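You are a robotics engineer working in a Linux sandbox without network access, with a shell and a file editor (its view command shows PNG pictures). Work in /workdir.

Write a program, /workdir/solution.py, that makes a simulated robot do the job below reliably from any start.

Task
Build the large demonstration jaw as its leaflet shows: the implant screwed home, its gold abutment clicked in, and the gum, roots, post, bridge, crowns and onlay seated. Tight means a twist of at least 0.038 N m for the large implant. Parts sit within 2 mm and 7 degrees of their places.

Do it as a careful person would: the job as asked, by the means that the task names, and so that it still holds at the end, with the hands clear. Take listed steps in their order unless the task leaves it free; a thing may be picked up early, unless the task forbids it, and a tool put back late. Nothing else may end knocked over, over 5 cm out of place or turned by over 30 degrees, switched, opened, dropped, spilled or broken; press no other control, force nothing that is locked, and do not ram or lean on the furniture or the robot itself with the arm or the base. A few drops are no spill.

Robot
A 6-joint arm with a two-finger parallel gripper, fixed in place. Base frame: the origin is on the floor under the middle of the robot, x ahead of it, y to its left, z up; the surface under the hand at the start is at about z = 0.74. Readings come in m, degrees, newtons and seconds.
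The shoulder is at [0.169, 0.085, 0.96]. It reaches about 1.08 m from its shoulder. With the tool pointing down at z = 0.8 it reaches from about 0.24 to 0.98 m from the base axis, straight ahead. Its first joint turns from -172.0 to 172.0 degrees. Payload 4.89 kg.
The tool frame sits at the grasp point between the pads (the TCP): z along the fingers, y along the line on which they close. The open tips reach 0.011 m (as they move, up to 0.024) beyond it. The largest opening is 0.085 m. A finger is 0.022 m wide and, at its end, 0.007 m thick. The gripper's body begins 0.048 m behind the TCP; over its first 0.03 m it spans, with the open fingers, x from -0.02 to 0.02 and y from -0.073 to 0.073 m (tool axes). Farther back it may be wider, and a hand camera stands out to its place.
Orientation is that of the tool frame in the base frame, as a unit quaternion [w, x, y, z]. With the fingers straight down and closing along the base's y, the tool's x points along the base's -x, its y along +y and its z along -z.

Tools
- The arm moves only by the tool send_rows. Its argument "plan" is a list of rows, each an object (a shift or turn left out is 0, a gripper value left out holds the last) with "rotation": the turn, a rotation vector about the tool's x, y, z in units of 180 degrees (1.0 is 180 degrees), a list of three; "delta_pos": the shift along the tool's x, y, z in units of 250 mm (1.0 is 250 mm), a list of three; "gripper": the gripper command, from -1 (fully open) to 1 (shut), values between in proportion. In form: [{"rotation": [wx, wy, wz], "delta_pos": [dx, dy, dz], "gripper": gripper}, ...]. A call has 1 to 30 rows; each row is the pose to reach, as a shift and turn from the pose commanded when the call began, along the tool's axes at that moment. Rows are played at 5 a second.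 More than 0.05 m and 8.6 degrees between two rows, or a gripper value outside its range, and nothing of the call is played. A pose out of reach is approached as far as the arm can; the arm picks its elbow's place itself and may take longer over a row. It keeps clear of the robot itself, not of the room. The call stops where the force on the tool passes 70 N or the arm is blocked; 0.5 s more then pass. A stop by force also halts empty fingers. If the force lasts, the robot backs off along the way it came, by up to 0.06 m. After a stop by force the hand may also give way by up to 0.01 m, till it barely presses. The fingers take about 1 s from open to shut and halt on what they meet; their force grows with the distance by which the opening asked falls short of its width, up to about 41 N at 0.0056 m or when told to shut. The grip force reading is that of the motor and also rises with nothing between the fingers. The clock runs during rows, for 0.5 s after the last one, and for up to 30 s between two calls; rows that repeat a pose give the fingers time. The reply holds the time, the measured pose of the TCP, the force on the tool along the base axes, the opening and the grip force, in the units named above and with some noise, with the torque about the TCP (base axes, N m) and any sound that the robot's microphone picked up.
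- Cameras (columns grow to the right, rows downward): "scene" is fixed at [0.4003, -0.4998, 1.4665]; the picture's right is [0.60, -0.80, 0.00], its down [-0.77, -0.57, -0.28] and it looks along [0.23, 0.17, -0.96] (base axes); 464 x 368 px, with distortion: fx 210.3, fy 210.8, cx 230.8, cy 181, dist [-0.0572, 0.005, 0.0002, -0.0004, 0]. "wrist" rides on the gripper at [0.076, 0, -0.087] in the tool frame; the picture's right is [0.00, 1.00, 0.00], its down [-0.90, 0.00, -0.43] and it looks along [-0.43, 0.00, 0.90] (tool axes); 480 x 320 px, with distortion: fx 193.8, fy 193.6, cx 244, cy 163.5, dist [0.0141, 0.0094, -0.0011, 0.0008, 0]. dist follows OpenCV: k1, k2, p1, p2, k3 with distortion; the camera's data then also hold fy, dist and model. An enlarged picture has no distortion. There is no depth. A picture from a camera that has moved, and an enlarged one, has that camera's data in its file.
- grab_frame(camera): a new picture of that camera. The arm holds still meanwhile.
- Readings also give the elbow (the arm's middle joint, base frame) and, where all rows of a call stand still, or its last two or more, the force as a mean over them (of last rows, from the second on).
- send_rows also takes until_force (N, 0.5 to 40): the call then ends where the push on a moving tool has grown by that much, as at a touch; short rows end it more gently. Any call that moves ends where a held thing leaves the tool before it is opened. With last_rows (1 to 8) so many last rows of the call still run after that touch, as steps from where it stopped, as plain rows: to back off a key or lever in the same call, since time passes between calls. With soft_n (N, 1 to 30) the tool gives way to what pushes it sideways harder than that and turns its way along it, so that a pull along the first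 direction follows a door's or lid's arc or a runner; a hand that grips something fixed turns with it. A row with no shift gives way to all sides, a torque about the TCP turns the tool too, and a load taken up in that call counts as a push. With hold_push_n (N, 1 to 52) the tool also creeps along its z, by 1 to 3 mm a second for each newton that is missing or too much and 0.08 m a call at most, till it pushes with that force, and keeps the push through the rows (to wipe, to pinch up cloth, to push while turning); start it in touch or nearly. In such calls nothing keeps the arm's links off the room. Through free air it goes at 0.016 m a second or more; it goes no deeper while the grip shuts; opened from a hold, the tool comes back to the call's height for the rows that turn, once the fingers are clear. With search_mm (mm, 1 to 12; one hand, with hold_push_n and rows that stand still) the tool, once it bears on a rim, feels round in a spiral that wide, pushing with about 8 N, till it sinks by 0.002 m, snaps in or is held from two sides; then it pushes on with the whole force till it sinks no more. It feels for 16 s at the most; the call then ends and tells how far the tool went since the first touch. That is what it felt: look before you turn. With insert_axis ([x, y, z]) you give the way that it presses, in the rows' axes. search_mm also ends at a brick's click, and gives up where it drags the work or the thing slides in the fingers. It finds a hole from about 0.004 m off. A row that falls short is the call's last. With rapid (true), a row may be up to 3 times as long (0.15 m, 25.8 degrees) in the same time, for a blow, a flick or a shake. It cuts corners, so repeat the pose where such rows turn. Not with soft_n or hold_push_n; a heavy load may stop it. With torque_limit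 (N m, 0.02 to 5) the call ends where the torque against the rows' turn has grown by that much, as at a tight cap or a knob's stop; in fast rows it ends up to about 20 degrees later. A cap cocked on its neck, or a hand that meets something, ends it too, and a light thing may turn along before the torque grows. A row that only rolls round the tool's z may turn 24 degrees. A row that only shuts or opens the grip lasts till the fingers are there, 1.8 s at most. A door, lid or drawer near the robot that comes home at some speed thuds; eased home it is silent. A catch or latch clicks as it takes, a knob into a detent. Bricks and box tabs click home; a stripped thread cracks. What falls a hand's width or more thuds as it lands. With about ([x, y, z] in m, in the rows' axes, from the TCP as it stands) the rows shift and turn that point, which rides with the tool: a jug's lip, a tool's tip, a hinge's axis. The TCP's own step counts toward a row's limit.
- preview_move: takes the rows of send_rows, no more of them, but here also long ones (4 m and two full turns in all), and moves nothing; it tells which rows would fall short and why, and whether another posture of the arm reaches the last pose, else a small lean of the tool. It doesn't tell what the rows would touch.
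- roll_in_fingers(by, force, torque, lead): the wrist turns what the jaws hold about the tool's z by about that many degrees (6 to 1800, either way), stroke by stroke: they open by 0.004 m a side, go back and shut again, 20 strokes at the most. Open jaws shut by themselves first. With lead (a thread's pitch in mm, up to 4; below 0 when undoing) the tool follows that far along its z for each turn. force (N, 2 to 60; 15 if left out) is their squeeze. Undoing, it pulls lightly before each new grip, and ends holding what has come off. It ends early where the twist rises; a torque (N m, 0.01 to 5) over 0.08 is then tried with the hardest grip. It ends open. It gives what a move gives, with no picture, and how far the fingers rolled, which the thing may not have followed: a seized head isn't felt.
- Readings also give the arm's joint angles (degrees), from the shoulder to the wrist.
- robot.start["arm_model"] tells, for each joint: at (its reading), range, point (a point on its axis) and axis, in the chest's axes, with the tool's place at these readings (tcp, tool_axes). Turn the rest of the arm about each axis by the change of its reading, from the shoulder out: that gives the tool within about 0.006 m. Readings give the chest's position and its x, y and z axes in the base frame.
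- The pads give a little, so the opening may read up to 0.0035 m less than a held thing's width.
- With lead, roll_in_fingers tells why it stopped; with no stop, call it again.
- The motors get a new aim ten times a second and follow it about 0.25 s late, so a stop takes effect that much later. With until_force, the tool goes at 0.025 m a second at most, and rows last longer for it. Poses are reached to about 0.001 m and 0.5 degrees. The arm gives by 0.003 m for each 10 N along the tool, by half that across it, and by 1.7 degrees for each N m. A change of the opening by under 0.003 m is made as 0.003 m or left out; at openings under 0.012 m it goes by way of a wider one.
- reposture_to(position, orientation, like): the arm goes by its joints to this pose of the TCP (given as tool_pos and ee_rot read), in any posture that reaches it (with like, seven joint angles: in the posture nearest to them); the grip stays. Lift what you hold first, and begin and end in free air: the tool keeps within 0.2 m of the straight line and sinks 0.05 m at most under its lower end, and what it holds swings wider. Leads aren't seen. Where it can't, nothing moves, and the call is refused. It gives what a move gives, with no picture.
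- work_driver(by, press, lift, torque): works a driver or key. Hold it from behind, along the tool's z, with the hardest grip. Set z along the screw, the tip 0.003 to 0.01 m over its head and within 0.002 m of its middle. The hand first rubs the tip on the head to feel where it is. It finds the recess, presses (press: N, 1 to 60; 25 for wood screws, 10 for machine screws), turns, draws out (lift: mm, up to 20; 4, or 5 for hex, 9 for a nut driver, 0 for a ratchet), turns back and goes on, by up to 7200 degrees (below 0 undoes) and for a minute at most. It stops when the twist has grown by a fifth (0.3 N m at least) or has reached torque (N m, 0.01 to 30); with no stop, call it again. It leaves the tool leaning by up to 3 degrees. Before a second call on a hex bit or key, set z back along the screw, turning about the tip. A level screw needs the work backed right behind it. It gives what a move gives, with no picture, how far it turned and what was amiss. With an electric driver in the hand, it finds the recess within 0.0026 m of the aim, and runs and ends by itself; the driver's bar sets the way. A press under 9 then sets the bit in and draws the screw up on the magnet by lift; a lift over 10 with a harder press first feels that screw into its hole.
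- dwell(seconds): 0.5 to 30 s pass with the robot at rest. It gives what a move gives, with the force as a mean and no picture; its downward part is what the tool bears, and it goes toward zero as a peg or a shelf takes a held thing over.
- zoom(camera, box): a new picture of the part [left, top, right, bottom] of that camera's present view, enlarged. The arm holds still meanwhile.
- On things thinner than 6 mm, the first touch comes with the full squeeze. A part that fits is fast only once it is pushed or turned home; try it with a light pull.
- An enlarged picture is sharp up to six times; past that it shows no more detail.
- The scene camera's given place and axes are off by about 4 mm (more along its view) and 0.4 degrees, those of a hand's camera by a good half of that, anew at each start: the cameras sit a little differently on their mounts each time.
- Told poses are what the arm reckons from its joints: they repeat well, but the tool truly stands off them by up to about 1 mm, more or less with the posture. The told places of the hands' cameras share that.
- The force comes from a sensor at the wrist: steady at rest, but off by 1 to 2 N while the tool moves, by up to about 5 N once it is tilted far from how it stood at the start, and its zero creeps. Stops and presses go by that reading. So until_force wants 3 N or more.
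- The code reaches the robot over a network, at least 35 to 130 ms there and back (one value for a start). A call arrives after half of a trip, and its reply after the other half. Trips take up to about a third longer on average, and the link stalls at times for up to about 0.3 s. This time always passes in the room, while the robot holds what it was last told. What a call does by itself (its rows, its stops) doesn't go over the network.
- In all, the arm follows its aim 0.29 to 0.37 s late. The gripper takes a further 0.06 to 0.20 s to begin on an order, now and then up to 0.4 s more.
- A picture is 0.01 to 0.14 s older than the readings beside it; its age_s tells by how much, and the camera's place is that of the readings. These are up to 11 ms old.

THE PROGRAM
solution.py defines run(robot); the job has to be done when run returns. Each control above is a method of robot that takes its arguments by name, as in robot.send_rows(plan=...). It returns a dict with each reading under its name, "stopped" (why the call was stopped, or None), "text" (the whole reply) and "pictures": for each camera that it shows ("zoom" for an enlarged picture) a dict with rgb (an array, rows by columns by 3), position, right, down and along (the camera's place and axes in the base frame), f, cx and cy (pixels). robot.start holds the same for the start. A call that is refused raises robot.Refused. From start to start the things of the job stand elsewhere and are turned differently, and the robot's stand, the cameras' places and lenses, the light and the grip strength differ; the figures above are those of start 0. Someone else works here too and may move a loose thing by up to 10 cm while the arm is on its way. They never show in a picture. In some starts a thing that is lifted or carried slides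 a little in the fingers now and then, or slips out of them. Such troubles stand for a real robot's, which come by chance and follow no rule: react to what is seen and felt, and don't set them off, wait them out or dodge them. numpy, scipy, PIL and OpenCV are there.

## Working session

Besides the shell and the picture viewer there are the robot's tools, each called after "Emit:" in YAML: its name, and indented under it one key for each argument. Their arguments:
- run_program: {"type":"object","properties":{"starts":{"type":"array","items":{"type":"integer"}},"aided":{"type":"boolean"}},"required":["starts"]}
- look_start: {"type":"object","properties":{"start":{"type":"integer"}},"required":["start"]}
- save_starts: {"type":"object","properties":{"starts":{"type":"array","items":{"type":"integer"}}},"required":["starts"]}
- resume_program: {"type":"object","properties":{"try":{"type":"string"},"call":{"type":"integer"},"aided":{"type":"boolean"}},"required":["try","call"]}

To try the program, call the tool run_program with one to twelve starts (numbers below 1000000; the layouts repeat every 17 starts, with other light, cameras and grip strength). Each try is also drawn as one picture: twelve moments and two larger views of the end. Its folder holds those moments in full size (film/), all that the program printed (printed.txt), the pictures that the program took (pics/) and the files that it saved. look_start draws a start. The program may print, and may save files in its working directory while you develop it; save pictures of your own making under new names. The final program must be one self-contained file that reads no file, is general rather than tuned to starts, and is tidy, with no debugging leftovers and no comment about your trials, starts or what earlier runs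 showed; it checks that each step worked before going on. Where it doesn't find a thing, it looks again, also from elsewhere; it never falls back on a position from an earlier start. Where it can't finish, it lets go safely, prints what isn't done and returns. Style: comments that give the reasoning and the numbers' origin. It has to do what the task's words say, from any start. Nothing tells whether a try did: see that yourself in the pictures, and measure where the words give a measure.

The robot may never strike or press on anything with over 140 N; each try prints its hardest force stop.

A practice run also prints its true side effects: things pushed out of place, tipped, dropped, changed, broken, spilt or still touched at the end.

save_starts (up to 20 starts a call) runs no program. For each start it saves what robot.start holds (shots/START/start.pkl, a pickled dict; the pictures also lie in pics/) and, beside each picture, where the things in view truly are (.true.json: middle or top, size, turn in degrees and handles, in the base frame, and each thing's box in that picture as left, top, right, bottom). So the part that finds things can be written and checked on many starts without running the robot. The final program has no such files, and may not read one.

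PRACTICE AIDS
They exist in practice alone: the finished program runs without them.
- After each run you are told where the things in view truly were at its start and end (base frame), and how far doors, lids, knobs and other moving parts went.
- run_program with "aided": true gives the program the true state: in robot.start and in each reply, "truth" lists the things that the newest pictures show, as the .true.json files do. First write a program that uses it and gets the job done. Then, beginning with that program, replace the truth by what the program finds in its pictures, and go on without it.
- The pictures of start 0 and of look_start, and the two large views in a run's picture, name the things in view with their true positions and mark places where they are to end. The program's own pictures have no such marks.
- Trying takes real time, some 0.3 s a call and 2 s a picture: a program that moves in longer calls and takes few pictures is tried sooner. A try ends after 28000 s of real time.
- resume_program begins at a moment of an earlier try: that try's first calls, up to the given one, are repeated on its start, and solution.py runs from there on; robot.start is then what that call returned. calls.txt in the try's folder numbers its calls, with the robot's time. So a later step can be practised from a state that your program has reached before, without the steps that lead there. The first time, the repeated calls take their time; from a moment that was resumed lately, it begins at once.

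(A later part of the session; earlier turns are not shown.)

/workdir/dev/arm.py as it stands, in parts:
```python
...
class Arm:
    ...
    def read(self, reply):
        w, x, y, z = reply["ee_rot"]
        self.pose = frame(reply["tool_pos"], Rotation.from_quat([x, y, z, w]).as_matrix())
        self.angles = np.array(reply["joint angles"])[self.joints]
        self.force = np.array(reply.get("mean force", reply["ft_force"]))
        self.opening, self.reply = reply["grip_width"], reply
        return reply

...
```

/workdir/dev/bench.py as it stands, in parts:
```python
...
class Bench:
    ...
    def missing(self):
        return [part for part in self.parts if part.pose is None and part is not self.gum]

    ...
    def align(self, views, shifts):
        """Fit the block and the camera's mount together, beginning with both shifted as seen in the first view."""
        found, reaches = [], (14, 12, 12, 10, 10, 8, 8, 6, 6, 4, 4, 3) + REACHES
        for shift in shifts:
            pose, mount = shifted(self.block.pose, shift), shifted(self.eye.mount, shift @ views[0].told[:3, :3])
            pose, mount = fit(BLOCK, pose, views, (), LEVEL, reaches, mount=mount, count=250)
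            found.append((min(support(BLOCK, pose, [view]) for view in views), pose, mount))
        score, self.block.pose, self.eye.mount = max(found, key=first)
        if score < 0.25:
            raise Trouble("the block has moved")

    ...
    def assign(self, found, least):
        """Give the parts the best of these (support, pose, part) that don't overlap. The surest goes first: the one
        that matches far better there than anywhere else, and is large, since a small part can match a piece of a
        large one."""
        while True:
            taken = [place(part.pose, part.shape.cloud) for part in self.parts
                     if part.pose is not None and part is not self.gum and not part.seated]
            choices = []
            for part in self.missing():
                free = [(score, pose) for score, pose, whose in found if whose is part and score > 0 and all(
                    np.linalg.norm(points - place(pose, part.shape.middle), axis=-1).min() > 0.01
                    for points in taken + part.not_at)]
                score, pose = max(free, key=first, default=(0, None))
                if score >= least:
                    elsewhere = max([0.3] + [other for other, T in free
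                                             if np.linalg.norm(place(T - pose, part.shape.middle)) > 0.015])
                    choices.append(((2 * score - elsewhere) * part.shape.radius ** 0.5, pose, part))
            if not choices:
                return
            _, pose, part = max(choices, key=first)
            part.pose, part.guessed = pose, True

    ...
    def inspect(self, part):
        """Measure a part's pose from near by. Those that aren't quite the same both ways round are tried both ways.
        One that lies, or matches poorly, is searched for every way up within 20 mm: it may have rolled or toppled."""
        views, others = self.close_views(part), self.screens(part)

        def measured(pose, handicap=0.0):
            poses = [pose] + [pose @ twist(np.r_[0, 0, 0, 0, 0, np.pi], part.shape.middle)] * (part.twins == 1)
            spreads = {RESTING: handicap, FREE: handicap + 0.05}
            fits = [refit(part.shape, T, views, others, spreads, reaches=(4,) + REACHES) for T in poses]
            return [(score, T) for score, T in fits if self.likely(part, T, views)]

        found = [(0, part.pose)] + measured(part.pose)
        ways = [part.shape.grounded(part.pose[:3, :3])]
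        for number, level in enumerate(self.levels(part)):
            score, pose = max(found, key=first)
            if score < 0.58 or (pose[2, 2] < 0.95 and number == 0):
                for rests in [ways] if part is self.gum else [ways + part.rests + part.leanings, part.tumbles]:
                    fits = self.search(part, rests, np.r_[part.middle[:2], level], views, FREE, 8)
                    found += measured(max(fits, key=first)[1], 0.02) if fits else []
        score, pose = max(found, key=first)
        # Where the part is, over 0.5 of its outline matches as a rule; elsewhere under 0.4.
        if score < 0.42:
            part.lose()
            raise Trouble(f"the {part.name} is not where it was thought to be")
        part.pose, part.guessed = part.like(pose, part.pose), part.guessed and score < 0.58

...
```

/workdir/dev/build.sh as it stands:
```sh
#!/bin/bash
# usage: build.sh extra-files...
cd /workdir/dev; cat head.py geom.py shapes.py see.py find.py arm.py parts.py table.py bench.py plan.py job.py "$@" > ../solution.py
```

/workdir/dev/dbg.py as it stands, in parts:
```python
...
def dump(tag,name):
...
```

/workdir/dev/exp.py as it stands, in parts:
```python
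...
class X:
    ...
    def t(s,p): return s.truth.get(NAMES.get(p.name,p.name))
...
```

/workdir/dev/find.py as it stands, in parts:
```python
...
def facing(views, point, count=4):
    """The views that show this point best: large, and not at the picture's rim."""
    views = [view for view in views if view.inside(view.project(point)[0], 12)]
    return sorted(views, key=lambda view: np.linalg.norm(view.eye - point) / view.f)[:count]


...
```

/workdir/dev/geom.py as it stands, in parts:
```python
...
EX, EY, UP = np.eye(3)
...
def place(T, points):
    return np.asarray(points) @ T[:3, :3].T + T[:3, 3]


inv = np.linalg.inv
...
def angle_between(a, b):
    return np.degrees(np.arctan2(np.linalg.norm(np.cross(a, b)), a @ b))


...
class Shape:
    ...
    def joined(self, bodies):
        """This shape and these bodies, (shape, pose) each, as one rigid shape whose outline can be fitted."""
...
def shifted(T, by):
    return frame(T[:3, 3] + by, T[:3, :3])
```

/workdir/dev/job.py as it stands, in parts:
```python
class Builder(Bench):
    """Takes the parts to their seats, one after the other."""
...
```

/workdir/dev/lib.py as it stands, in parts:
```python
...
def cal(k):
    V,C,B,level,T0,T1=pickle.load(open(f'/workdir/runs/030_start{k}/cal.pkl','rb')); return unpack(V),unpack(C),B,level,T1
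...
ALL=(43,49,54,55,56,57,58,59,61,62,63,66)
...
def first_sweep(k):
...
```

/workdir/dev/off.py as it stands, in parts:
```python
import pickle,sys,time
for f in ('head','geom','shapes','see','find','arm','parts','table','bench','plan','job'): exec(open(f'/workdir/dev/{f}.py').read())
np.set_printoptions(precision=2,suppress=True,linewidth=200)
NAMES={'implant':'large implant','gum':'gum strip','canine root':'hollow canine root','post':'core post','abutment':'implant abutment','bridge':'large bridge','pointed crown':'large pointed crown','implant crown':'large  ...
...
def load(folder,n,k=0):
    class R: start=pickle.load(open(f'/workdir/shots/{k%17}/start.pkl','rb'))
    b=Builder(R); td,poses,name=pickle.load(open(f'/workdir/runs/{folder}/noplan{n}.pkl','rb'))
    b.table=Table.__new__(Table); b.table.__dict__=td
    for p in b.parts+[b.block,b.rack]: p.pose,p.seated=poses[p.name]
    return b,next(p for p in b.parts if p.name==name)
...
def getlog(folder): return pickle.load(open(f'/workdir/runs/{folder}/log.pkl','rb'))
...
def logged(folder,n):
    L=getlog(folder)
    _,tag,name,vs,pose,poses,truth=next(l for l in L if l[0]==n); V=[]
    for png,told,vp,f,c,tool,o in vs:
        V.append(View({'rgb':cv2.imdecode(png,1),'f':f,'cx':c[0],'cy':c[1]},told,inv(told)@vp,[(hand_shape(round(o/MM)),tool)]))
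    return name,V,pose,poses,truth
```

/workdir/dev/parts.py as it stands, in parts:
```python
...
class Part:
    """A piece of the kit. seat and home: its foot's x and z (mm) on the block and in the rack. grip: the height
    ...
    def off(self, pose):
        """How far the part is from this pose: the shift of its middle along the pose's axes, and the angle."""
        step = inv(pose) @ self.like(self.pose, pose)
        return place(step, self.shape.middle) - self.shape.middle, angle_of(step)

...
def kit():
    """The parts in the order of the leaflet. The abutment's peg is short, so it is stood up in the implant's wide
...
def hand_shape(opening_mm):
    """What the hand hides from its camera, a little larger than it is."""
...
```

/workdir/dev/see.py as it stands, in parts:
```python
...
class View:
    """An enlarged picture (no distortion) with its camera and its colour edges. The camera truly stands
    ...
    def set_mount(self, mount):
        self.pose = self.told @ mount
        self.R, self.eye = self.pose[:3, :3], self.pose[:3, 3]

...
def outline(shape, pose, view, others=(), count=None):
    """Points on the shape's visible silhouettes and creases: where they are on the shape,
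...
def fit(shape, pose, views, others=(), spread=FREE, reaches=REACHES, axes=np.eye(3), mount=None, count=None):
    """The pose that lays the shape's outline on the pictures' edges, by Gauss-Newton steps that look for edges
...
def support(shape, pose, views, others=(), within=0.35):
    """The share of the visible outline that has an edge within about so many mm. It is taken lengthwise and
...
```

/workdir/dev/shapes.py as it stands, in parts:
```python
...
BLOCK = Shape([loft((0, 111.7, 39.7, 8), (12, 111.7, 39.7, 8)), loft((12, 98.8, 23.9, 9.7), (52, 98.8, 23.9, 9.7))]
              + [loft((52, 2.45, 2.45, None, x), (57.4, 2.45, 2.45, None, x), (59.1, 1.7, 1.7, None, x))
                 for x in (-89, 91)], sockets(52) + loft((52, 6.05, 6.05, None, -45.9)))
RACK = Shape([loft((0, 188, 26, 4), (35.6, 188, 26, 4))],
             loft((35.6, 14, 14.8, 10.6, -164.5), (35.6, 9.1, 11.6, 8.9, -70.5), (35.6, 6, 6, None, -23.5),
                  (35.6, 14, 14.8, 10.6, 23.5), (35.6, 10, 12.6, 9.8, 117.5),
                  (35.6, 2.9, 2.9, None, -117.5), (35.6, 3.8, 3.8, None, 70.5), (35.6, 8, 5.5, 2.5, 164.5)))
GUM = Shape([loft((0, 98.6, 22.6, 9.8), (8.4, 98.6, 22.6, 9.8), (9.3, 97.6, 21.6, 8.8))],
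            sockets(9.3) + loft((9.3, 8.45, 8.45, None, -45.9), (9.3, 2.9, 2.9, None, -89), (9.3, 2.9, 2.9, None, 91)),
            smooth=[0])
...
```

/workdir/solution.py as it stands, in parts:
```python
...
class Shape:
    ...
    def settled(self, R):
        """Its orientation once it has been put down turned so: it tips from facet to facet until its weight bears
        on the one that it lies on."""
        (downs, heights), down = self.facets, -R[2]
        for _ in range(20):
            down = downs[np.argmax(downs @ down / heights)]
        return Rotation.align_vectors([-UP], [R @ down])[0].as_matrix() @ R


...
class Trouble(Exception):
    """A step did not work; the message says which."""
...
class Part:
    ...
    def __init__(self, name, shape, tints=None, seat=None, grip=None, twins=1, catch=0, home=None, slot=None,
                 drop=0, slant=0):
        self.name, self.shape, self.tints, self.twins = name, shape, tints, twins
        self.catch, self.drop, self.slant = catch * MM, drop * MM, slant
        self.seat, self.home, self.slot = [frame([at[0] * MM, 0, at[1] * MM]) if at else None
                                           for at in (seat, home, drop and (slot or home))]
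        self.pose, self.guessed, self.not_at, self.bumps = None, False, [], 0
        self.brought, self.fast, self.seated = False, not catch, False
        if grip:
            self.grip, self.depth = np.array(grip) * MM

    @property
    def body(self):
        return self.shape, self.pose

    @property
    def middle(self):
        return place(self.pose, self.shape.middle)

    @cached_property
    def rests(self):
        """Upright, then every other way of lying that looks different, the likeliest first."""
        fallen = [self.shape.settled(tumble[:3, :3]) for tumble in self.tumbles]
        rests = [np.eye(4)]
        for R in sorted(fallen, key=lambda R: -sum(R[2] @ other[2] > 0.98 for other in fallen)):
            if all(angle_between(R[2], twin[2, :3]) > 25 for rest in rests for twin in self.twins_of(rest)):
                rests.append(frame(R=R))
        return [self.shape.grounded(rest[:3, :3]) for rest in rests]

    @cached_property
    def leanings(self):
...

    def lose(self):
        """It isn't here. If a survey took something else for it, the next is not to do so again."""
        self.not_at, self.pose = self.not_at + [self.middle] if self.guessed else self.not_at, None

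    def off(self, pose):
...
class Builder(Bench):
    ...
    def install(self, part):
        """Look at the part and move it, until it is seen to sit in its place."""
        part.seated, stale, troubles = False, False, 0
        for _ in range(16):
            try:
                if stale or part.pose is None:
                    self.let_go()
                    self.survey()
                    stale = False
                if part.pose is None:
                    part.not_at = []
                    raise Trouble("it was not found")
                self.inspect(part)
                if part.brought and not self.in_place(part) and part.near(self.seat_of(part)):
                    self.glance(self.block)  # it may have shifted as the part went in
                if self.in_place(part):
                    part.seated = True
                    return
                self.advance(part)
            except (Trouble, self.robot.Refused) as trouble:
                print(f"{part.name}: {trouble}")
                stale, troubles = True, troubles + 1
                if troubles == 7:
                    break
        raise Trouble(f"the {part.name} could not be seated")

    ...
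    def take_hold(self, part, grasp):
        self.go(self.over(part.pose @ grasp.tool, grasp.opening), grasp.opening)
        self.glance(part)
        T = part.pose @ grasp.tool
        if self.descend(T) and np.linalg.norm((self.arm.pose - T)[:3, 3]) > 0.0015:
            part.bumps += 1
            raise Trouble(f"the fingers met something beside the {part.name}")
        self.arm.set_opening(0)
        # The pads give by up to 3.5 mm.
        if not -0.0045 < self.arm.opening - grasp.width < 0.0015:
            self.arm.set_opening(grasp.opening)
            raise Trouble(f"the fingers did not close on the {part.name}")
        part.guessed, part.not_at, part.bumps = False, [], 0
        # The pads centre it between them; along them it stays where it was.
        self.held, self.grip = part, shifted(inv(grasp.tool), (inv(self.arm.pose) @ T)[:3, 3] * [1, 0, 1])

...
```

View /workdir/m1.png

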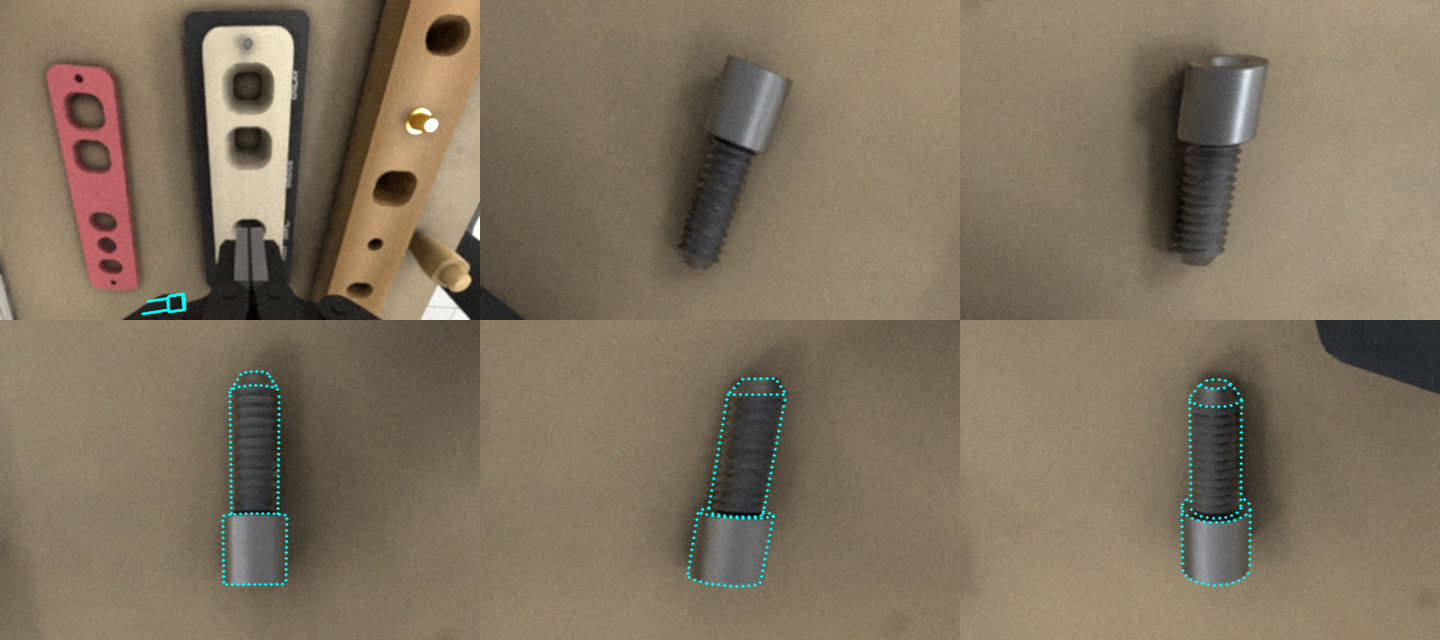

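```bash
cd /workdir/dev; export OMP_NUM_THREADS=1 OPENBLAS_NUM_THREADS=1; ls -d /workdir/runs/0{27,28,29,31,33}_*/log.pkl | wc -l; cat > t_stats.py <<'E'
exec(open('/workdir/dev/off.py').read())
import glob,os
rows=[]
P={p.name:p for p in kit()+[Part('block',BLOCK),Part('rack',RACK)]}
for f in sorted(glob.glob('/workdir/runs/0*/log.pkl'))[int(sys.argv[1])::2]:
    folder=f.split('/')[-2]
    if folder[:3] not in ('027','029','031','033'): continue
    for l in getlog(folder):
        if l[1] not in ('inspect','glance','sight'): continue
        if l[1]=='inspect' and l[2] not in ('implant','post','abutment','onlay') and l[4][2,2]>.99 and l[6].get(NAMES.get(l[2],l[2])) and np.linalg.norm(place(l[4],P[l[2]].shape.middle)-l[6][NAMES.get(l[2],l[2])]['centre'])<.004 and l[0]%4: continue
        name,V,pose,poses,truth=logged(folder,l[0]); p=P[name]; t=truth.get(NAMES.get(name,name))
        if t is None: continue
        O=[(P[n].shape,T) for n,(T,s) in poses.items() if T is not None and n!=name and (n!='gum' or s) and not (name=='block' and s)]
        shape=p.shape
        if name=='block':
            ins=[(P[n].shape,inv(pose)@T) for n,(T,s) in poses.items() if s and T is not None]
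            shape=shape.joined(ins) if ins else shape
        err=np.linalg.norm((place(pose,p.shape.middle)-t['centre'])[:2 if name in('block','rack') else 3])
        n=len(outline(shape,pose,V[0],O)[0])
        rows.append((folder,l[0],l[1],name,support(shape,pose,V,O),err,angle_between(pose[:3,2],UP),n,angle_between(V[0].R[:,2],-UP)))
    getlog.cache_clear()
pickle.dump(rows,open(f'/tmp/stats{sys.argv[1]}.pkl','wb'))
E
python t_stats.py 0 & python t_stats.py 1; wait; python - <<'E'
import pickle,numpy as np
R=pickle.load(open('/tmp/stats0.pkl','rb'))+pickle.load(open('/tmp/stats1.pkl','rb'))
for tag in ('inspect','glance','sight'):
    print(tag)
    for name in sorted({r[3] for r in R}):
        s=sorted(r[4] for r in R if r[2]==tag and r[3]==name and r[5]<.005)
        if s: print('  ',name,len(s),np.round(s[:7],2),'med %.2f'%np.median(s))
    print('  false',[(r[0][:3]+r[0][9:],r[1],r[3][:8],round(float(r[4]),2),int(r[5]*1000)) for r in sorted(R,key=lambda r:-r[4]) if r[2]==tag and r[5]>=.005][:45])
E
```

```text
31
inspect
   abutment 62 [0.57 0.6  0.63 0.63 0.64 0.67 0.67] med 0.82
   bridge 35 [0.41 0.45 0.47 0.52 0.52 0.54 0.55] med 0.59
   canine root 23 [0.47 0.6  0.62 0.62 0.65 0.66 0.68] med 0.77
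   drilled molar 24 [0.55 0.57 0.58 0.59 0.6  0.6  0.62] med 0.65
   gum 24 [0.49 0.58 0.61 0.64 0.64 0.65 0.65] med 0.68
   implant 108 [0.34 0.43 0.46 0.48 0.48 0.49 0.5 ] med 0.72
   implant crown 49 [0.59 0.63 0.63 0.65 0.65 0.65 0.66] med 0.74
   molar root 14 [0.44 0.45 0.47 0.55 0.61 0.62 0.65] med 0.65
   onlay 52 [0.56 0.58 0.58 0.59 0.59 0.59 0.59] med 0.70
   pointed crown 38 [0.6  0.62 0.63 0.63 0.63 0.63 0.64] med 0.75
   post 58 [0.46 0.52 0.54 0.57 0.59 0.6  0.6 ] med 0.75
   premolar root 29 [0.53 0.54 0.6  0.61 0.62 0.63 0.65] med 0.73
  false [('02945', 78, 'pointed ', 0.96, 142), ('02946', 121, 'implant ', 0.95, 1319), ('02946', 123, 'implant ', 0.92, 1301), ('02945', 79, 'pointed ', 0.87, 149), ('02946', 24, 'canine r', 0.85, 210), ('02946', 102, 'pointed ', 0.83, 57), ('02946', 52, 'post', 0.83, 24), ('02946', 53, 'post', 0.82, 165), ('02945', 75, 'pointed ', 0.79, 149), ('02946', 114, 'pointed ', 0.79, 67), ('02734', 62, 'post', 0.79, 23), ('02946', 26, 'canine r', 0.75, 228), ('02946', 103, 'pointed ', 0.72, 50), ('02943', 67, 'post', 0.7, 151), ('02945', 76, 'pointed ', 0.69, 194), ('02946', 56, 'post', 0.69, 165), ('02949', 41, 'molar ro', 0.68, 37), ('02946', 54, 'post', 0.67, 141), ('02943', 56, 'drilled ', 0.67, 41), ('02946', 55, 'post', 0.67, 42), ('02946', 25, 'canine r', 0.66, 226), ('02943', 62, 'post', 0.65, 272), ('02943', 35, 'premolar', 0.64, 32), ('02943', 45, 'molar ro', 0.63, 37), ('02946', 83, 'pointed ', 0.63, 241), ('02949', 23, 'canine r', 0.62, 168), ('02949', 22, 'canine r', 0.61, 154), ('02943', 108, 'onlay', 0.61, 203), ('02946', 118, 'implant ', 0.61, 1338), ('02946', 122, 'implant ', 0.6, 1315), ('02946', 28, 'canine r', 0.58, 222), ('02953', 65, 'abutment', 0.58, 100), ('02943', 36, 'premolar', 0.57, 23), ('02943', 57, 'drilled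 ', 0.57, 40), ('02953', 62, 'abutment', 0.56, 116), ('02946', 57, 'post', 0.56, 155), ('02946', 117, 'implant ', 0.56, 1324), ('02949', 46, 'molar ro', 0.55, 35), ('02949', 43, 'molar ro', 0.55, 35), ('02943', 68, 'post', 0.55, 153), ('02943', 107, 'onlay', 0.54, 172), ('02738', 104, 'implant ', 0.54, 47), ('02733', 80, 'pointed ', 0.53, 29), ('02949', 44, 'molar ro', 0.53, 35), ('02949', 73, 'abutment', 0.5, 129)]
glance
   abutment 34 [0.73 0.77 0.77 0.78 0.79 0.8  0.81] med 0.89
   block 377 [0.33 0.35 0.36 0.36 0.36 0.37 0.37] med 0.55
   bridge 36 [0.55 0.56 0.6  0.61 0.61 0.63 0.63] med 0.75
   canine root 41 [0.54 0.57 0.57 0.59 0.6  0.62 0.63] med 0.77
   drilled molar 44 [0.36 0.47 0.52 0.54 0.55 0.56 0.57] med 0.71
   gum 34 [0.56 0.63 0.63 0.64 0.66 0.66 0.67] med 0.71
   implant 77 [0.3  0.36 0.37 0.4  0.41 0.41 0.44] med 0.69
   implant crown 66 [0.63 0.64 0.64 0.64 0.64 0.65 0.65] med 0.73
   molar root 34 [0.38 0.41 0.45 0.47 0.48 0.48 0.48] med 0.63
   onlay 27 [0.61 0.64 0.65 0.65 0.66 0.69 0.7 ] med 0.76
   pointed crown 73 [0.57 0.57 0.6  0.62 0.62 0.64 0.65] med 0.79
   post 32 [0.52 0.55 0.56 0.56 0.65 0.66 0.67] med 0.78
   premolar root 47 [0.42 0.43 0.45 0.48 0.51 0.52 0.53] med 0.70
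   rack 53 [0.32 0.35 0.4  0.44 0.46 0.48 0.49] med 0.59
  false [('02946', 120, 'implant ', 0.5, 1370), ('02940', 54, 'abutment', 0.48, 122), ('02733', 78, 'pointed ', 0.31, 224), ('02943', 48, 'drilled ', 0.11, 289), ('02738', 2, 'block', 0.09, 67), ('03171', 9, 'block', 0.05, 30), ('02736', 2, 'block', 0.03, 69), ('02949', 2, 'block', 0.02, 90)]
sight
   block 317 [0.27 0.27 0.29 0.29 0.3  0.3  0.3 ] med 0.50
   rack 43 [0.3  0.33 0.33 0.35 0.35 0.36 0.37] med 0.51
  false [('02943', 47, 'drilled ', 0.11, 289), ('02738', 1, 'block', 0.09, 67), ('03171', 8, 'block', 0.05, 30), ('02736', 1, 'block', 0.03, 69), ('02949', 1, 'block', 0.02, 90)]ls: cannot access '/workdir/runs/028_*/log.pkl': No such file or directory
```

```bash
cd /workdir/dev; cat arm.py | sed -n '55,161p'; grep -n "hold_push\|snap" /workdir/runs/033_start88/replies.txt /workdir/runs/033_start88/printed.txt | cut -c1-220; wc -l /workdir/runs/032_start88/calls.txt /workdir/runs/033_start88/calls.txt; cat /workdir/runs/032_start88/printed.txt; grep -n "==" /workdir/runs/033_start88/printed.txt
```

```text
        """Joint angles for a tool pose in the elbow-up posture, or None. The elbow stays 12 degrees from
        straight, the wrist 20 from its singularity and the last joint 6 from its stops."""
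        if near is None:
            bearing = np.degrees(np.arctan2(T[1, 3] - self.pivots[0, 1], T[0, 3] - self.pivots[0, 0]))
            near = [bearing - 12, 35, 85, 120, 90, wrap(bearing - 12 - yaw_of(T[:3, :3] @ DOWN))]
        q = np.array(near, float)
        for _ in range(30):
            now, pivots, axes = self.forward(q)
            error = np.r_[T[:3, 3] - now[:3, 3], 0.3 * turn_of(T[:3, :3] @ now[:3, :3].T)]
            if np.linalg.norm(error) < 3e-4:
                q[5] = wrap(q[5])
                inside = np.all((q > self.limits[:, 0] + 6) & (q < self.limits[:, 1] - 6))
                return q if inside and 20 < q[4] < 160 else None
            J = np.vstack([np.cross(axes, now[:3, 3] - pivots).T, 0.3 * axes.T])
            step = np.degrees(np.linalg.solve(J.T @ J + 1e-4 * np.eye(6), J.T @ error))
            q += step * min(1, 25 / np.abs(step).max())
            q[2] = max(q[2], 12)
        return None

    def links(self, angles):
        """Points around the wrist and the end of the forearm, taken as balls of 65 mm radius. The forearm lies
        to one side along the axis of the fourth joint."""
        _, pivots, axes = self.forward(angles)
        along = unit(pivots[2] - pivots[3])
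        centres = [pivots[4]] + [pivots[3] + side * axes[3] + back * along
                                 for side in (-0.1, 0, 0.1) for back in (0, 0.1)]
        return (np.array(centres)[:, None] + 0.065 * BALL).reshape(-1, 3)

    def play(self, poses, opening=None, **options):
        """Send these tool poses as rows, 30 to a call. Returns why it stopped, or None."""
        for done in range(0, len(poses), 30):
            batch, plan = poses[done:done + 30], []
            for pose in batch:
                step = inv(self.aim) @ pose
                plan.append({"delta_pos": (step[:3, 3] / 0.25).tolist(), "rotation": (turn_of(step) / np.pi).tolist()})
                if opening is not None:
                    plan[-1]["gripper"] = float(np.clip(1 - 2 * opening / OPEN, -1, 1))
            before = self.force
            reply = self.read(self.robot.send_rows(plan=plan, **options))
            if reply["stopped"] or "hold_push_n" in options:
                self.aim = self.pose
                return reply["stopped"]
            # The arm lands anywhere within about 0.6 mm and 0.35 degrees of its aim, so a reading
            # corrects the aim only in part, and not at all while a load bends the arm.
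            self.aim = batch[-1]
            if max(np.linalg.norm(self.force), np.linalg.norm(before)) < 4:
                if np.linalg.norm((self.pose - self.aim)[:3, 3]) > 0.006:
                    self.aim = self.pose
                    return "it fell short"
                self.aim = between(self.aim, self.pose, 0.25)
        return None

    def line(self, T, step=0.04, rest=0, opening=None, **options):
        """Straight to T in rows of at most this step, then as many rows at rest."""
        count = max(np.linalg.norm(T[:3, 3] - self.aim[:3, 3]) / step, angle_of(inv(self.aim) @ T) / 8, 1)
        count = int(np.ceil(count))
        poses = [between(self.aim, T, k / count) for k in range(1, count + 1)]
        return self.play(poses + [T] * rest, opening, **options)

    def crossing(self, T, level):
        """Poses from over the tool to over T, at this level or higher. The tool turns as it would on a move by
        joints, which keeps the last joint within its stops, and is drawn in where it would be out of reach."""
        goal = self.solve(T)
        if goal is None:
            raise Trouble("a pose is out of reach")
        start, end = [np.r_[pose[:2, 3], max(pose[2, 3], level)] for pose in (self.aim, T)]
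        count = int(np.ceil(max(np.linalg.norm(end - start) / 0.04, np.abs(goal - self.angles).max() / 7, 1)))
        poses = []
        for share in np.linspace(0, 1, count + 1):
            angles = self.angles + (goal - self.angles) * share
            R = {0: self.aim, 1: T}.get(share, self.forward(angles)[0])[:3, :3]
            pose = frame(start + (end - start) * share, R)
            drawn = (shifted(pose, -by * outward(pose[:3, 3])) for by in np.arange(0, 0.1, 0.01))
            poses.append(next((near for near in drawn if self.solve(near, angles) is not None), pose))
        return poses

    def follow(self, corners, opening=None):
        """Through free air by these poses, in rows within the limit of 0.05 m and 8.6 degrees."""
        poses = []
        for a, b in zip([self.aim] + corners, corners):
            count = int(np.ceil(max(np.linalg.norm(b[:3, 3] - a[:3, 3]) / 0.045, angle_of(inv(a) @ b) / 8.3) - 1e-3))
            poses += [between(a, b, k / count) for k in range(1, count + 1)]
        stopped = self.play(poses + corners[-1:], opening)
        if stopped:
            raise Trouble(f"the arm was stopped on its way ({stopped})")

    def feel(self, T, force=4):
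        """Slowly straight to T. Returns whether something is in the way. The force reads a few newtons off while the
        tool moves, so a stop over 3.5 mm from the end counts only if a second go gets no farther."""
        stop = None
        while self.line(T, step=0.004, rest=1, until_force=force):
            here = self.pose[:3, 3]
            if np.linalg.norm(here - T[:3, 3]) < 0.0035 or (stop is not None and np.linalg.norm(here - stop) < 0.0007):
                return True
            stop = here
        return False

    def relax(self):
        """Take the load off: the arm gives by 0.3 mm a newton, so its aim may lie far from where it is."""
        for _ in range(3):
            if np.linalg.norm(self.force) > 3:
                self.line(shifted(self.aim, self.force * [0.5, 0.5, 1] * 0.0003), rest=2)
        if np.linalg.norm(self.force) < 4:
            self.aim = self.pose

    def set_opening(self, opening):
        self.play([self.aim] * 3, opening)
/workdir/runs/033_start88/printed.txt:95:   ## 367 send_rows stopped in row 5: the force on the tool changed by as much as was asked; the commanded pose now lies on the row's line, as far along as the tool got ['heard: s
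  460 /workdir/runs/032_start88/calls.txt
  529 /workdir/runs/033_start88/calls.txt
  989 total
The jaw is built.
33:== implant True call 176 t 401 real 402
42:== gum True call 205 t 443 real 437
51:== canine root True call 233 t 486 real 467
60:== premolar root True call 261 t 534 real 498
69:== molar root True call 289 t 577 real 527
78:== drilled molar True call 317 t 624 real 565
87:== post True call 345 t 661 real 592
98:== abutment True call 375 t 701 real 625
107:== bridge True call 403 t 750 real 663
116:== pointed crown True call 431 t 801 real 701
131:== implant crown True call 481 t 891 real 769
140:== onlay True call 509 t 929 real 797
142:== bridge True call 515 t 935 real 801
144:== pointed crown True call 521 t 940 real 805
146:== implant crown True call 527 t 946 real 809
```

```bash
cd /workdir/runs/032_start88; awk '{t=$2; if($4=="zoom") printf "z "; else printf "%s:%s%.1f ",$1,substr($4,1,1),t-p; p=t}' calls.txt | fold -w 220; echo; sed -n 88,99p ../033_start88/printed.txt | cut -c1-260; awk '$1>=360 && $1<=372' ../033_start88/replies.txt | cut -c1-200
```

```text
z 2:s11.5 z z 5:s2.2 z z 8:s2.4 z z 11:s2.4 z z 14:s2.0 z z 17:s2.6 z z 20:s2.2 z z 23:s2.2 z z 26:s1.8 z z 29:s2.2 z z 32:s2.3 z z 35:s2.1 z z 38:s8.2 z 40:s3.3 z 42:s1.5 z 44:s3.6 z 46:s4.3 47:s2.3 48:s1.0 49:s1.4 z 51
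:s33.2 z 53:s1.8 z 55:s1.7 z 57:s4.7 58:s6.2 z 60:s1.4 61:s4.2 62:s1.8 63:s4.0 64:s1.1 65:s5.3 z z 68:s1.6 69:s3.0 70:s2.0 z 72:s1.6 73:s1.2 74:s4.2 z 76:s1.6 z 78:s1.6 z 80:s1.8 z 82:s1.2 83:s2.8 84:s1.9 85:s4.2 86:s1.2
 87:s2.4 z z 90:s1.5 91:s3.2 92:s1.2 z 94:r66.1 95:r23.5 96:s1.0 97:s1.8 98:s1.2 99:s1.6 100:s1.6 101:s1.2 102:s2.6 z 104:s1.6 z 106:s1.6 z 108:s2.6 z 110:s2.0 z 112:s2.1 z 114:s1.5 115:s2.0 z 117:s1.4 118:s4.2 119:s2.5 
120:s4.2 121:s1.3 122:s1.6 z 124:s1.9 z 126:s2.0 127:s4.1 z 129:s1.8 130:s1.2 131:s1.4 z 133:s1.6 z 135:s1.6 z 137:s4.5 z 139:s2.0 z 141:s2.2 z 143:s1.3 144:s2.6 z 146:s1.2 147:s2.8 148:s2.0 149:s4.2 150:s1.1 151:s4.7 z 
z 154:s1.4 155:s3.6 z 157:s1.8 158:s1.2 159:s2.1 z 161:s1.6 z 163:s1.6 z 165:s3.2 z 167:s1.7 z 169:s2.1 z 171:s7.0 z 173:s1.2 174:s2.8 175:s2.0 176:s4.2 177:s1.1 178:s4.7 z z 181:s1.6 182:s3.8 z 184:s1.7 185:s1.2 186:s1.
4 z 188:s1.6 z 190:s1.6 z 192:s4.4 z 194:s2.0 z 196:s2.0 z 198:s1.4 199:s7.4 z 201:s1.2 202:s2.8 203:s1.7 204:s4.2 205:s1.2 206:s3.6 z z 209:s1.6 210:s3.4 z 212:s1.8 213:s1.2 214:s1.4 z 216:s1.6 z 218:s1.6 z 220:s3.8 z 2
22:s2.0 z 224:s1.8 z 226:s1.5 227:s7.2 z 229:s1.2 230:s2.2 231:s2.0 232:s4.2 233:s1.1 234:s4.1 z z 237:s2.1 238:s4.3 z 240:s1.8 241:s1.2 242:s2.6 z 244:s1.6 z 246:s1.6 z 248:s2.4 z 250:s2.0 z 252:s2.0 z 254:s1.4 255:s2.6
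 z 257:s1.2 258:s2.8 259:s2.2 260:s3.6 261:s1.1 262:s2.2 z z 265:s1.5 266:s2.4 z 268:s2.1 269:s1.2 270:s2.0 z 272:s1.6 z 274:s1.6 z 276:s2.6 z 278:s1.6 z 280:s1.6 z 282:s1.4 283:s2.3 z 285:s1.2 286:s2.8 287:s2.0 288:s3.2
 289:s1.2 290:s2.4 z z 293:s1.6 294:s2.7 z 296:s1.5 297:s1.6 298:s1.6 299:s1.1 300:s1.4 z 302:s1.7 z 304:s1.6 z 306:s3.6 z 308:s2.0 z 310:s2.1 z 312:s1.5 313:s7.2 z 315:s1.4 316:s4.0 317:s2.0 318:s4.2 319:s1.1 320:s4.7 z
 z 323:s1.5 324:s3.4 z 326:s1.9 327:s1.2 328:s1.4 z 330:s1.6 z 332:s1.6 z 334:s3.5 z 336:s2.4 z 338:s2.2 z 340:s1.5 341:s7.4 z 343:s1.6 344:s4.2 345:s2.0 346:s4.0 347:s1.1 348:s6.3 z z 351:s1.6 352:s2.6 z 354:s1.8 355:s1
.2 356:s2.0 z 358:s1.7 z 360:s1.6 z 362:s4.0 z 364:s2.2 z 366:s2.0 z 368:s1.6 369:s4.6 z 371:s1.4 372:s4.2 373:s1.7 374:s4.0 375:s1.2 376:s6.9 377:s1.1 z 379:s2.3 380:s4.2 381:s1.8 382:s1.3 383:s1.3 384:s7.6 385:s3.1 z 3
87:s2.0 z 389:s2.4 z 391:s1.9 392:s7.1 z 394:s1.4 395:s4.0 396:s1.9 397:s4.2 398:s1.2 399:s2.0 z z 402:s1.5 403:s3.4 z 405:s2.0 406:s1.2 407:s2.1 z 409:s1.6 z 411:s1.9 z 413:s3.4 z 415:s2.0 z 417:s2.0 z 419:s1.5 420:s2.2
 z 422:s1.2 423:s2.8 424:s2.0 425:s3.4 426:s1.1 427:s2.3 z z 430:s1.5 431:s2.7 z 433:s1.7 434:s1.2 435:s2.1 z 437:s1.6 z 439:s1.6 z 441:s1.8 z 443:s1.6 z 445:s1.6 z 447:s1.7 z 449:s1.7 z 451:s1.6 z 453:s2.2 z 455:s1.6 z 
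457:s1.6 z 459:s1.7 460:s1.6 
 inspect abutment ['90/90'] [  79.2 -114.9   39.6] err [ 0.  -0.7  0.4] yaw -0 tilt 0/0 call 351
  glance abutment ['92'] [ 0.1 -0.   0. ] 0.08
  hold 10.9 of 10.7 lean 0 call 357
  glance block ['69'] [ 0.1 -0.1 -0. ] 0.03
  in hand ['95/95/97'] [-0.1  0.2 -0. ] [ 0.1 -0.2 -0. ] err [-0.1 -0.4  0.4] yaw 0 tilt 0/0
  lower True [0.2 0.2 1. ] short 0.0 [-1.   0.3  1.6] call 364
  sight block ['68'] [ 0.2 -0.1 -0. ]
   ## 367 send_rows stopped in row 5: the force on the tool changed by as much as was asked; the commanded pose now lies on the row's line, as far along as the tool got ['heard: snap'] []
   click -0.3
 inspect abutment ['92/93'] seat [-0.   0.3 -0.5] 0.2 err [ 0.2 -0.3  0.2] yaw 0 tilt 0/0 call 375
== abutment True call 375 t 701 real 625
 inspect bridge ['74/72', '25/26'] [-181.8   39.2   12.6] err [ 0.6 -0.2 -0.6] yaw -1 tilt 0/0 call 381
360 send_rows 8 {} [ 497.6 -474.3  868. ] F [-0.6, 0.1, 0.7] M [-0.03, -0.11, 0.0] w 10.5 
363 send_rows 2 {'until_force': 4} [ 497.5 -474.5  868. ] F [-0.8, 0.0, 0.9] M [-0.01, -0.13, -0.01] w 10.5 
364 send_rows 10 {'until_force': 4} [ 496.8 -474.4  836.3] F [-1.0, 0.3, 1.6] M [-0.07, -0.14, -0.02] w 10.5 stopped in row 10: the force on the tool
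366 send_rows 4 {'until_force': 12} [ 497.  -474.5  836.3] F [-0.5, 0.2, 1.7] M [-0.06, -0.11, -0.01] w 10.5 stopped in row 4: the force on the tool 
367 send_rows 5 {'until_force': 20} [ 496.8 -474.3  835. ] F [-0.7, 1.5, -0.6] M [-0.21, -0.16, 0.0] w 10.9 stopped in row 5: the force on the tool 
368 send_rows 3 {} [ 497.2 -475.1  836.1] F [-1.0, 0.5, 0.4] M [-0.09, -0.14, -0.01] w 21.3 
369 send_rows 2 {} [ 497.3 -475.   857.5] F [-0.2, 0.4, 0.4] M [-0.07, -0.04, -0.03] w 21.3 
370 send_rows 3 {} [ 492.  -550.3  870.8] F [-0.1, 0.5, 0.3] M [-0.09, -0.01, -0.03] w 85.1 
372 send_rows 4 {} [ 404.1 -508.4  871.2] F [-0.2, 0.3, 1.0] M [-0.03, -0.04, -0.02] w 85.1 
```

```bash
cd /workdir/dev; cat ed.py; grep -n "not_at" *.py | grep -v "^t_\|^lib\|^dbg\|^off" | cut -c1-170; python - <<'E'
exec(open('/workdir/dev/ed.py').read())
import re
def rep(f,a,b):
    s=open(f'/workdir/dev/{f}.py').read(); assert s.count(a)==1,(f,a,s.count(a)); open(f'/workdir/dev/{f}.py','w').write(s.replace(a,b))
rep('parts',"self.pose, self.guessed, self.not_at, self.bumps = None, False, [], 0","self.pose, self.guessed, self.not_at, self.misses, self.bumps = None, False, [], 0, 0")
rep('parts','''    def lose(self):
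        """It isn't here. If a survey took something else for it, the next is not to do so again."""
        self.not_at, self.pose = self.not_at + [self.middle] if self.guessed else self.not_at, None
''','''    @property
    def least(self):
        """The share of its outline that has to match from near by. Where the part is, over 0.5 does as a rule, and
        elsewhere under 0.4. Dark metal in a grainy picture may give only 0.35, so each search in vain asks less."""
        return max(0.3, 0.42 - 0.05 * self.misses)

    def lose(self, score=0.0):
        """It isn't here. If a survey took something else for it, the next is not to do so again, as long as this
        score is too little."""
        self.not_at = [(self.middle, score)] * self.guessed + self.not_at
        self.pose, self.misses = None, self.misses + 1
''')
rep('bench','''            for part in self.missing():
                free = [(score, pose) for score, pose, whose in found if whose is part and score > 0 and all(
                    np.linalg.norm(points - place(pose, part.shape.middle), axis=-1).min() > 0.01
                    for points in taken + part.not_at)]
''','''            for part in self.missing():
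                barred = taken + [point for point, score in part.not_at if score < part.least]
                free = [(score, pose) for score, pose, whose in found if whose is part and score > 0 and all(
                    np.linalg.norm(points - place(pose, part.shape.middle), axis=-1).min() > 0.01 for points in barred)]
''')
rep('bench','''        # Where the part is, over 0.5 of its outline matches as a rule; elsewhere under 0.4.
        if score < 0.42:
            part.lose()
''','''        if score < part.least:
            part.lose(score)
''')
rep('bench','''        if score < 0.25:
            raise Trouble(f"the {part.name} has moved")''','''        # Even in shade and from low down a quarter of the outline matches; a tenth at most if the part has gone.
        if score < 0.17:
            raise Trouble(f"the {part.name} has moved")''')
rep('job',"part.guessed, part.not_at, part.bumps = False, [], 0","part.guessed, part.not_at, part.misses, part.bumps = False, [], 0, 0")
rep('job',"for _ in range(16):","for _ in range(20):")
rep('job',"if troubles == 7:","if troubles == 9:")
E
./build.sh; awk 'length>120' ../solution.py | head; cp ../solution.py /tmp/clean_new.py; grep -n "0.25" bench.py
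```

```text
def sub(f,a,b):
    f='/workdir/dev/'+f; s=open(f).read(); assert s.count(a)==1,(f,a,s.count(a)); open(f,'w').write(s.replace(a,b))
def cut(f,a,b,new):
    f='/workdir/dev/'+f; s=open(f).read(); i=s.index(a); j=s.index(b,i) if b else len(s); open(f,'w').write(s[:i]+new+s[j:])
bench.py:302:                    for points in taken + part.not_at)]
job.py:25:                    part.not_at = []
job.py:95:        part.guessed, part.not_at, part.bumps = False, [], 0
parts.py:21:        self.pose, self.guessed, self.not_at, self.bumps = None, False, [], 0
parts.py:71:        self.not_at, self.pose = self.not_at + [self.middle] if self.guessed else self.not_at, None
140:        scored = [(score + sum(max([s for s, T in found if np.linalg.norm((T - pose)[:3, 3]) < 0.25], default=0)
168:        if score < (0.4 if bar is self.gum else 0.25):
209:        if score < 0.25:
```

```bash
cd /workdir/dev; export OMP_NUM_THREADS=1 OPENBLAS_NUM_THREADS=1; cat > t_thr.py <<'E'
exec(open('/workdir/dev/lib.py').read())
import json,glob
def pics(folder,mount,eye,lo,hi):
    out=[]
    for f in sorted(glob.glob(f'/workdir/runs/{folder}/pics/*zoom*.png')):
        i=int(f.split('/')[-1][:3])
        if lo<=i<=hi:
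            d=json.load(open(f[:-4]+'.json')); d['rgb']=cv2.imread(f)[...,::-1].copy()
            v=View(d); out.append(View(d,v.told,mount,[(hand_shape(85),v.told@inv(eye.in_tool))]))
    return out
for folder in sys.argv[1:]:
    k=int(folder.split('start')[1]); L=getlog(folder)
    l=next(l for l in L if l[1]=='inspect'); name,V0,pose0,poses,truth=logged(folder,l[0]); mount=inv(V0[0].told)@V0[0].pose
    class R: start=pickle.load(open(f'/workdir/shots/{k%17}/start.pkl','rb'))
    b=Builder(R); V=pics(folder,mount,b.eye,3,56); B=poses['block'][0]
    sweep=[v for v in V if v.eye[2]>1.05 and abs(v.f-V[1].f)<5 ]; close=[v for v in V if .93<v.eye[2]<1.06][:4]
    best=[v for x in (-.07,0,.07) for v in facing(sweep,place(B,[x,0,.03]))]; W=[v for v in sweep if v in best]+close
    bodies=[(BLOCK,B),(RACK,poses['rack'][0]),(GUM,poses['gum'][0])]
    print(folder,len(sweep),[int(100*support(BLOCK,B,[v])) for v in W],'locate',['%.2f'%support(s,T,facing(sweep,T[:3,3],6),[x for x in bodies if x[0] is not s],.8) for s,T in bodies if T is not None],flush=True)
    getlog.cache_clear()
E
ls /workdir/runs/033_start77/pics | head -8; python t_thr.py $(cd ../runs; ls -d 033_* 031_*)
```

```text
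000_scene.json
000_scene.png
000_wrist.json
000_wrist.png
001_zoom.json
001_zoom.png
004_zoom.json
004_zoom.png
031_start67 24 [51, 70, 61, 66, 59, 22, 55, 59, 41] locate ['0.62', '0.52', '0.61']Traceback (most recent call last):
  File "/workdir/dev/t_thr.py", line 12, in <module>
    k=int(folder.split('start')[1]); L=getlog(folder)
                                       ~~~~~~^^^^^^^^
  File "<string>", line 39, in getlog
FileNotFoundError: [Errno 2] No such file or directory: '/workdir/runs/031_start68/log.pkl'
```

```bash
cd /workdir/dev; export OMP_NUM_THREADS=1 OPENBLAS_NUM_THREADS=1; python t_thr.py $(cd ../runs; ls 033_*/log.pkl 031_*/log.pkl | cut -d/ -f1)
```

```text
031_start67 24 [51, 70, 61, 66, 59, 22, 55, 59, 41] locate ['0.62', '0.52', '0.61']
031_start69 24 [49, 59, 54, 63, 56, 39, 54, 45, 48] locate ['0.58', '0.54', '0.64']
031_start70 24 [63, 64, 66, 56, 72, 50, 65, 37] locate ['0.65', '0.59', '0.65']
031_start71 24 [69, 75, 73, 74, 69, 16, 63, 60, 37] locate ['0.73', '0.61', '0.69']
031_start72 24 [68, 64, 62, 64, 66, 59, 43, 55, 63, 26] locate ['0.67', '0.64', '0.65']
031_start73 24 [51, 67, 67, 57, 71, 45, 49, 47, 33] locate ['0.61', '0.57', '0.66']
031_start74 24 [53, 64, 59, 61, 58, 25, 52, 60, 37] locate ['0.60', '0.55', '0.62']
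031_start75 24 [70, 73, 65, 74, 68, 19, 52, 68, 37] locate ['0.73', '0.67', '0.74']
031_start79 24 [53, 61, 59, 56, 49, 16, 50, 49, 11] locate ['0.56', '0.59', '0.60']
031_start80 24 [66, 79, 72, 71, 60, 48, 70, 23, 43] locate ['0.69', '0.68', '0.69']
031_start83 24 [54, 66, 60, 54, 60, 62, 70, 51, 45] locate ['0.59', '0.62', '0.62']
033_start77 24 [42, 60, 51, 47, 39, 42, 55, 48, 38] locate ['0.49', '0.45', '0.54']
033_start82 24 [54, 67, 67, 65, 48, 18, 71, 61, 42] locate ['0.59', '0.66', '0.66']
033_start86 24 [52, 64, 58, 60, 52, 41, 52, 49, 30] locate ['0.59', '0.60', '0.67']
033_start88 24 [71, 75, 75, 71, 72, 19, 75, 59, 39] locate ['0.73', '0.66', '0.74']
```

```bash
cd /workdir/dev; export OMP_NUM_THREADS=1 OPENBLAS_NUM_THREADS=1; cat > t_thr2.py <<'E'
exec(open('/workdir/dev/lib.py').read())
for k in ALL:
    b,V,T=first_sweep(k); _,C,B,level,_=cal(k); B=b.block.pose
    W=[v for v in V if any(v in facing(V,place(B,[x,0,.03])) for x in (-.07,0,.07))]+C
    for v in W: v.set_mount(b.eye.mount)
    print(k,[int(100*support(BLOCK,B,[v])) for v in W],'shifted',[min(int(100*support(BLOCK,fit(BLOCK,shifted(B,B[:3,:3]@d),C[-1:],(),(.5,.5,.01,.01,.01,.5)),[v])) for v in C[-1:]) for d in ([.02,0,0],[0,.02,0],[.008,0,0],[0.003,.003,0])],flush=True)
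E
python t_thr2.py
```

```text
43 [63, 68, 68, 73, 65, 72, 71, 64, 75] shifted [34, 5, 31, 20]
49 [58, 68, 62, 66, 59, 64, 61, 59, 62] shifted [26, 4, 27, 13]
54 [63, 67, 67, 69, 66, 70, 68, 66, 69] shifted [33, 5, 31, 20]
55 [58, 70, 63, 66, 60, 68, 60, 54, 72] shifted [30, 5, 27, 15]
56 [67, 73, 71, 70, 62, 70, 71, 56, 72] shifted [31, 4, 32, 12]
57 [71, 77, 74, 75, 74, 71, 72, 77, 66, 84] shifted [40, 5, 39, 22]
58 [70, 73, 66, 67, 68, 73, 67, 64, 73] shifted [32, 4, 28, 19]
59 [60, 72, 68, 68, 63, 70, 75, 74, 66, 75] shifted [40, 6, 35, 22]
61 [58, 64, 64, 65, 61, 68, 65, 50, 67] shifted [34, 4, 28, 17]
62 [65, 60, 60, 67, 61, 71, 58, 69, 75] shifted [36, 5, 31, 20]
63 [60, 70, 69, 72, 67, 69, 66, 64, 68] shifted [32, 3, 30, 17]
66 [61, 67, 60, 68, 63, 62, 64, 57, 69] shifted [35, 3, 29, 14]
```

```bash
cd /workdir; cat > solution.py <<'E'
def run(robot):
    print(robot.start["text"][:1500])
E
```

```text
(no output)
```

Emit:
resume_program:
  try: "032_start88"
  call: 119

```text
start 88: the program ran to its end; ended at 293 s after 0 calls; force stops 1, the hardest at 70 N; side effects: dj gum is still touched; picture: runs/034_start88/film.png
truly, at the start (base frame, m): demonstration jaw block middle [0.494, -0.52, 0.769], turned -94.0 degrees; gum strip middle [0.585, -0.525, 0.745], turned -90.0 degrees; hollow canine root middle [0.303, -0.54, 0.763], turned 174.0 degrees; premolar root middle [0.468, -0.702, 0.769], turned 140.0 degrees; molar root middle [0.304, -0.491, 0.769], turned 176.0 degrees; drilled molar middle [0.48, -0.275, 0.769], turned 10.0 degrees; core post middle [0.379, -0.404, 0.776], turned -91.0 degrees; molar onlay middle [0.371, -0.685, 0.779], turned -91.0 degrees; large bridge middle [0.544, -0.341, 0.753],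 turned 175.0 degrees; large pointed crown middle [0.545, -0.697, 0.756], turned 67.0 degrees; large implant crown middle [0.651, -0.625, 0.753], turned 101.0 degrees; large implant middle [0.299, -0.675, 0.747], turned 67.0 degrees; implant abutment middle [0.374, -0.591, 0.779], turned -91.0 degrees; root rack middle [0.376, -0.521, 0.758], turned -91.0 degrees; address label middle [0.572, -0.195, 0.815], turned -90.0 degrees; label feeder middle [0.606, -0.195, 0.777], turned -90.0 degrees
truly, at the end (base frame, m): demonstration jaw block middle [0.494, -0.52, 0.769], turned -94.0 degrees; gum strip middle [0.584, -0.525, 0.745], turned -90.0 degrees; hollow canine root middle [0.303, -0.54, 0.763], turned 174.0 degrees; premolar root middle [0.468, -0.702, 0.769], turned 140.0 degrees; molar root middle [0.304, -0.491, 0.769], turned 176.0 degrees; drilled molar middle [0.48, -0.275, 0.769], turned 10.0 degrees; molar onlay middle [0.371, -0.685, 0.779], turned -91.0 degrees; large bridge middle [0.544, -0.341, 0.753], turned 175.0 degrees; large pointed crown middle [0.545, -0.697, 0.756], turned 67.0 degrees; large implant crown middle [0.651, -0.625, 0.753], turned 101.0 degrees; large implant middle [0.497, -0.474, 0.786], turned 89.0 degrees; implant abutment middle [0.374, -0.592, 0.779], turned -91.0 degrees; root rack middle [0.376, -0.521, 0.758], turned -91.0 degrees; demonstration jaw leaflet middle [0.819, -0.468, 0.873], turned -92.0 degrees; label feeder middle [0.606, -0.195, 0.777], turned -90.0 degrees; address label middle [0.572, -0.195, 0.815], turned -90.0 degrees
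truly, parts that move: blue mailer right outer wall turns from 90 (shut) to 0 (open) degrees: -0 at the start, -0 to -0 on the way, -0 at the end; blue mailer right wall top turns from 90 (shut) to 0 (open) degrees: 0 at the start, 0 to 0 on the way, 0 at the end; blue mailer right front ear turns from 90 (shut) to 0 (open) degrees: -0 at the start, -0 to -0 on the way, -0 at the end; blue mailer right inner wall turns from 90 (shut) to 0 (open) degrees: 0 at the start, 0 to 0 on the way, 0 at the end; blue mailer right lid wing turns from 90 (shut) to 0 (open) degrees: 0 at the start, 0 to 0 on the way, 0 at the end
time_s: 292.6
tool_pos: [0.5846, -0.5247, 0.7638]
ee_rot: [-0.002, 0.707, 0.707, -0.003]
ft_force: [-0.3, -0.3, 0.6]
mean force: [-0.34, -0.15, 0.74]
moment: [0.1, -0.04, 0.02]
grip_width: 0.0458
finger_force: 36.1
joint angles: [-55.3, 48.4, 0.0, 78.6, 126.9, 90.4, 34.8]
elbow: [0.247, -0.2569, 1.2422]
joints allow a turn about the tool's z of: [140.0, -210.0]
chest position: [0.0001, 0.0001, 0.96]
chest axes: [[1.0, 0.0, 0.0], [0.0, 1.0, 0.0], [0.0, 0.0, 1.0]]
stops so far: 1, the hardest at 70 N
```

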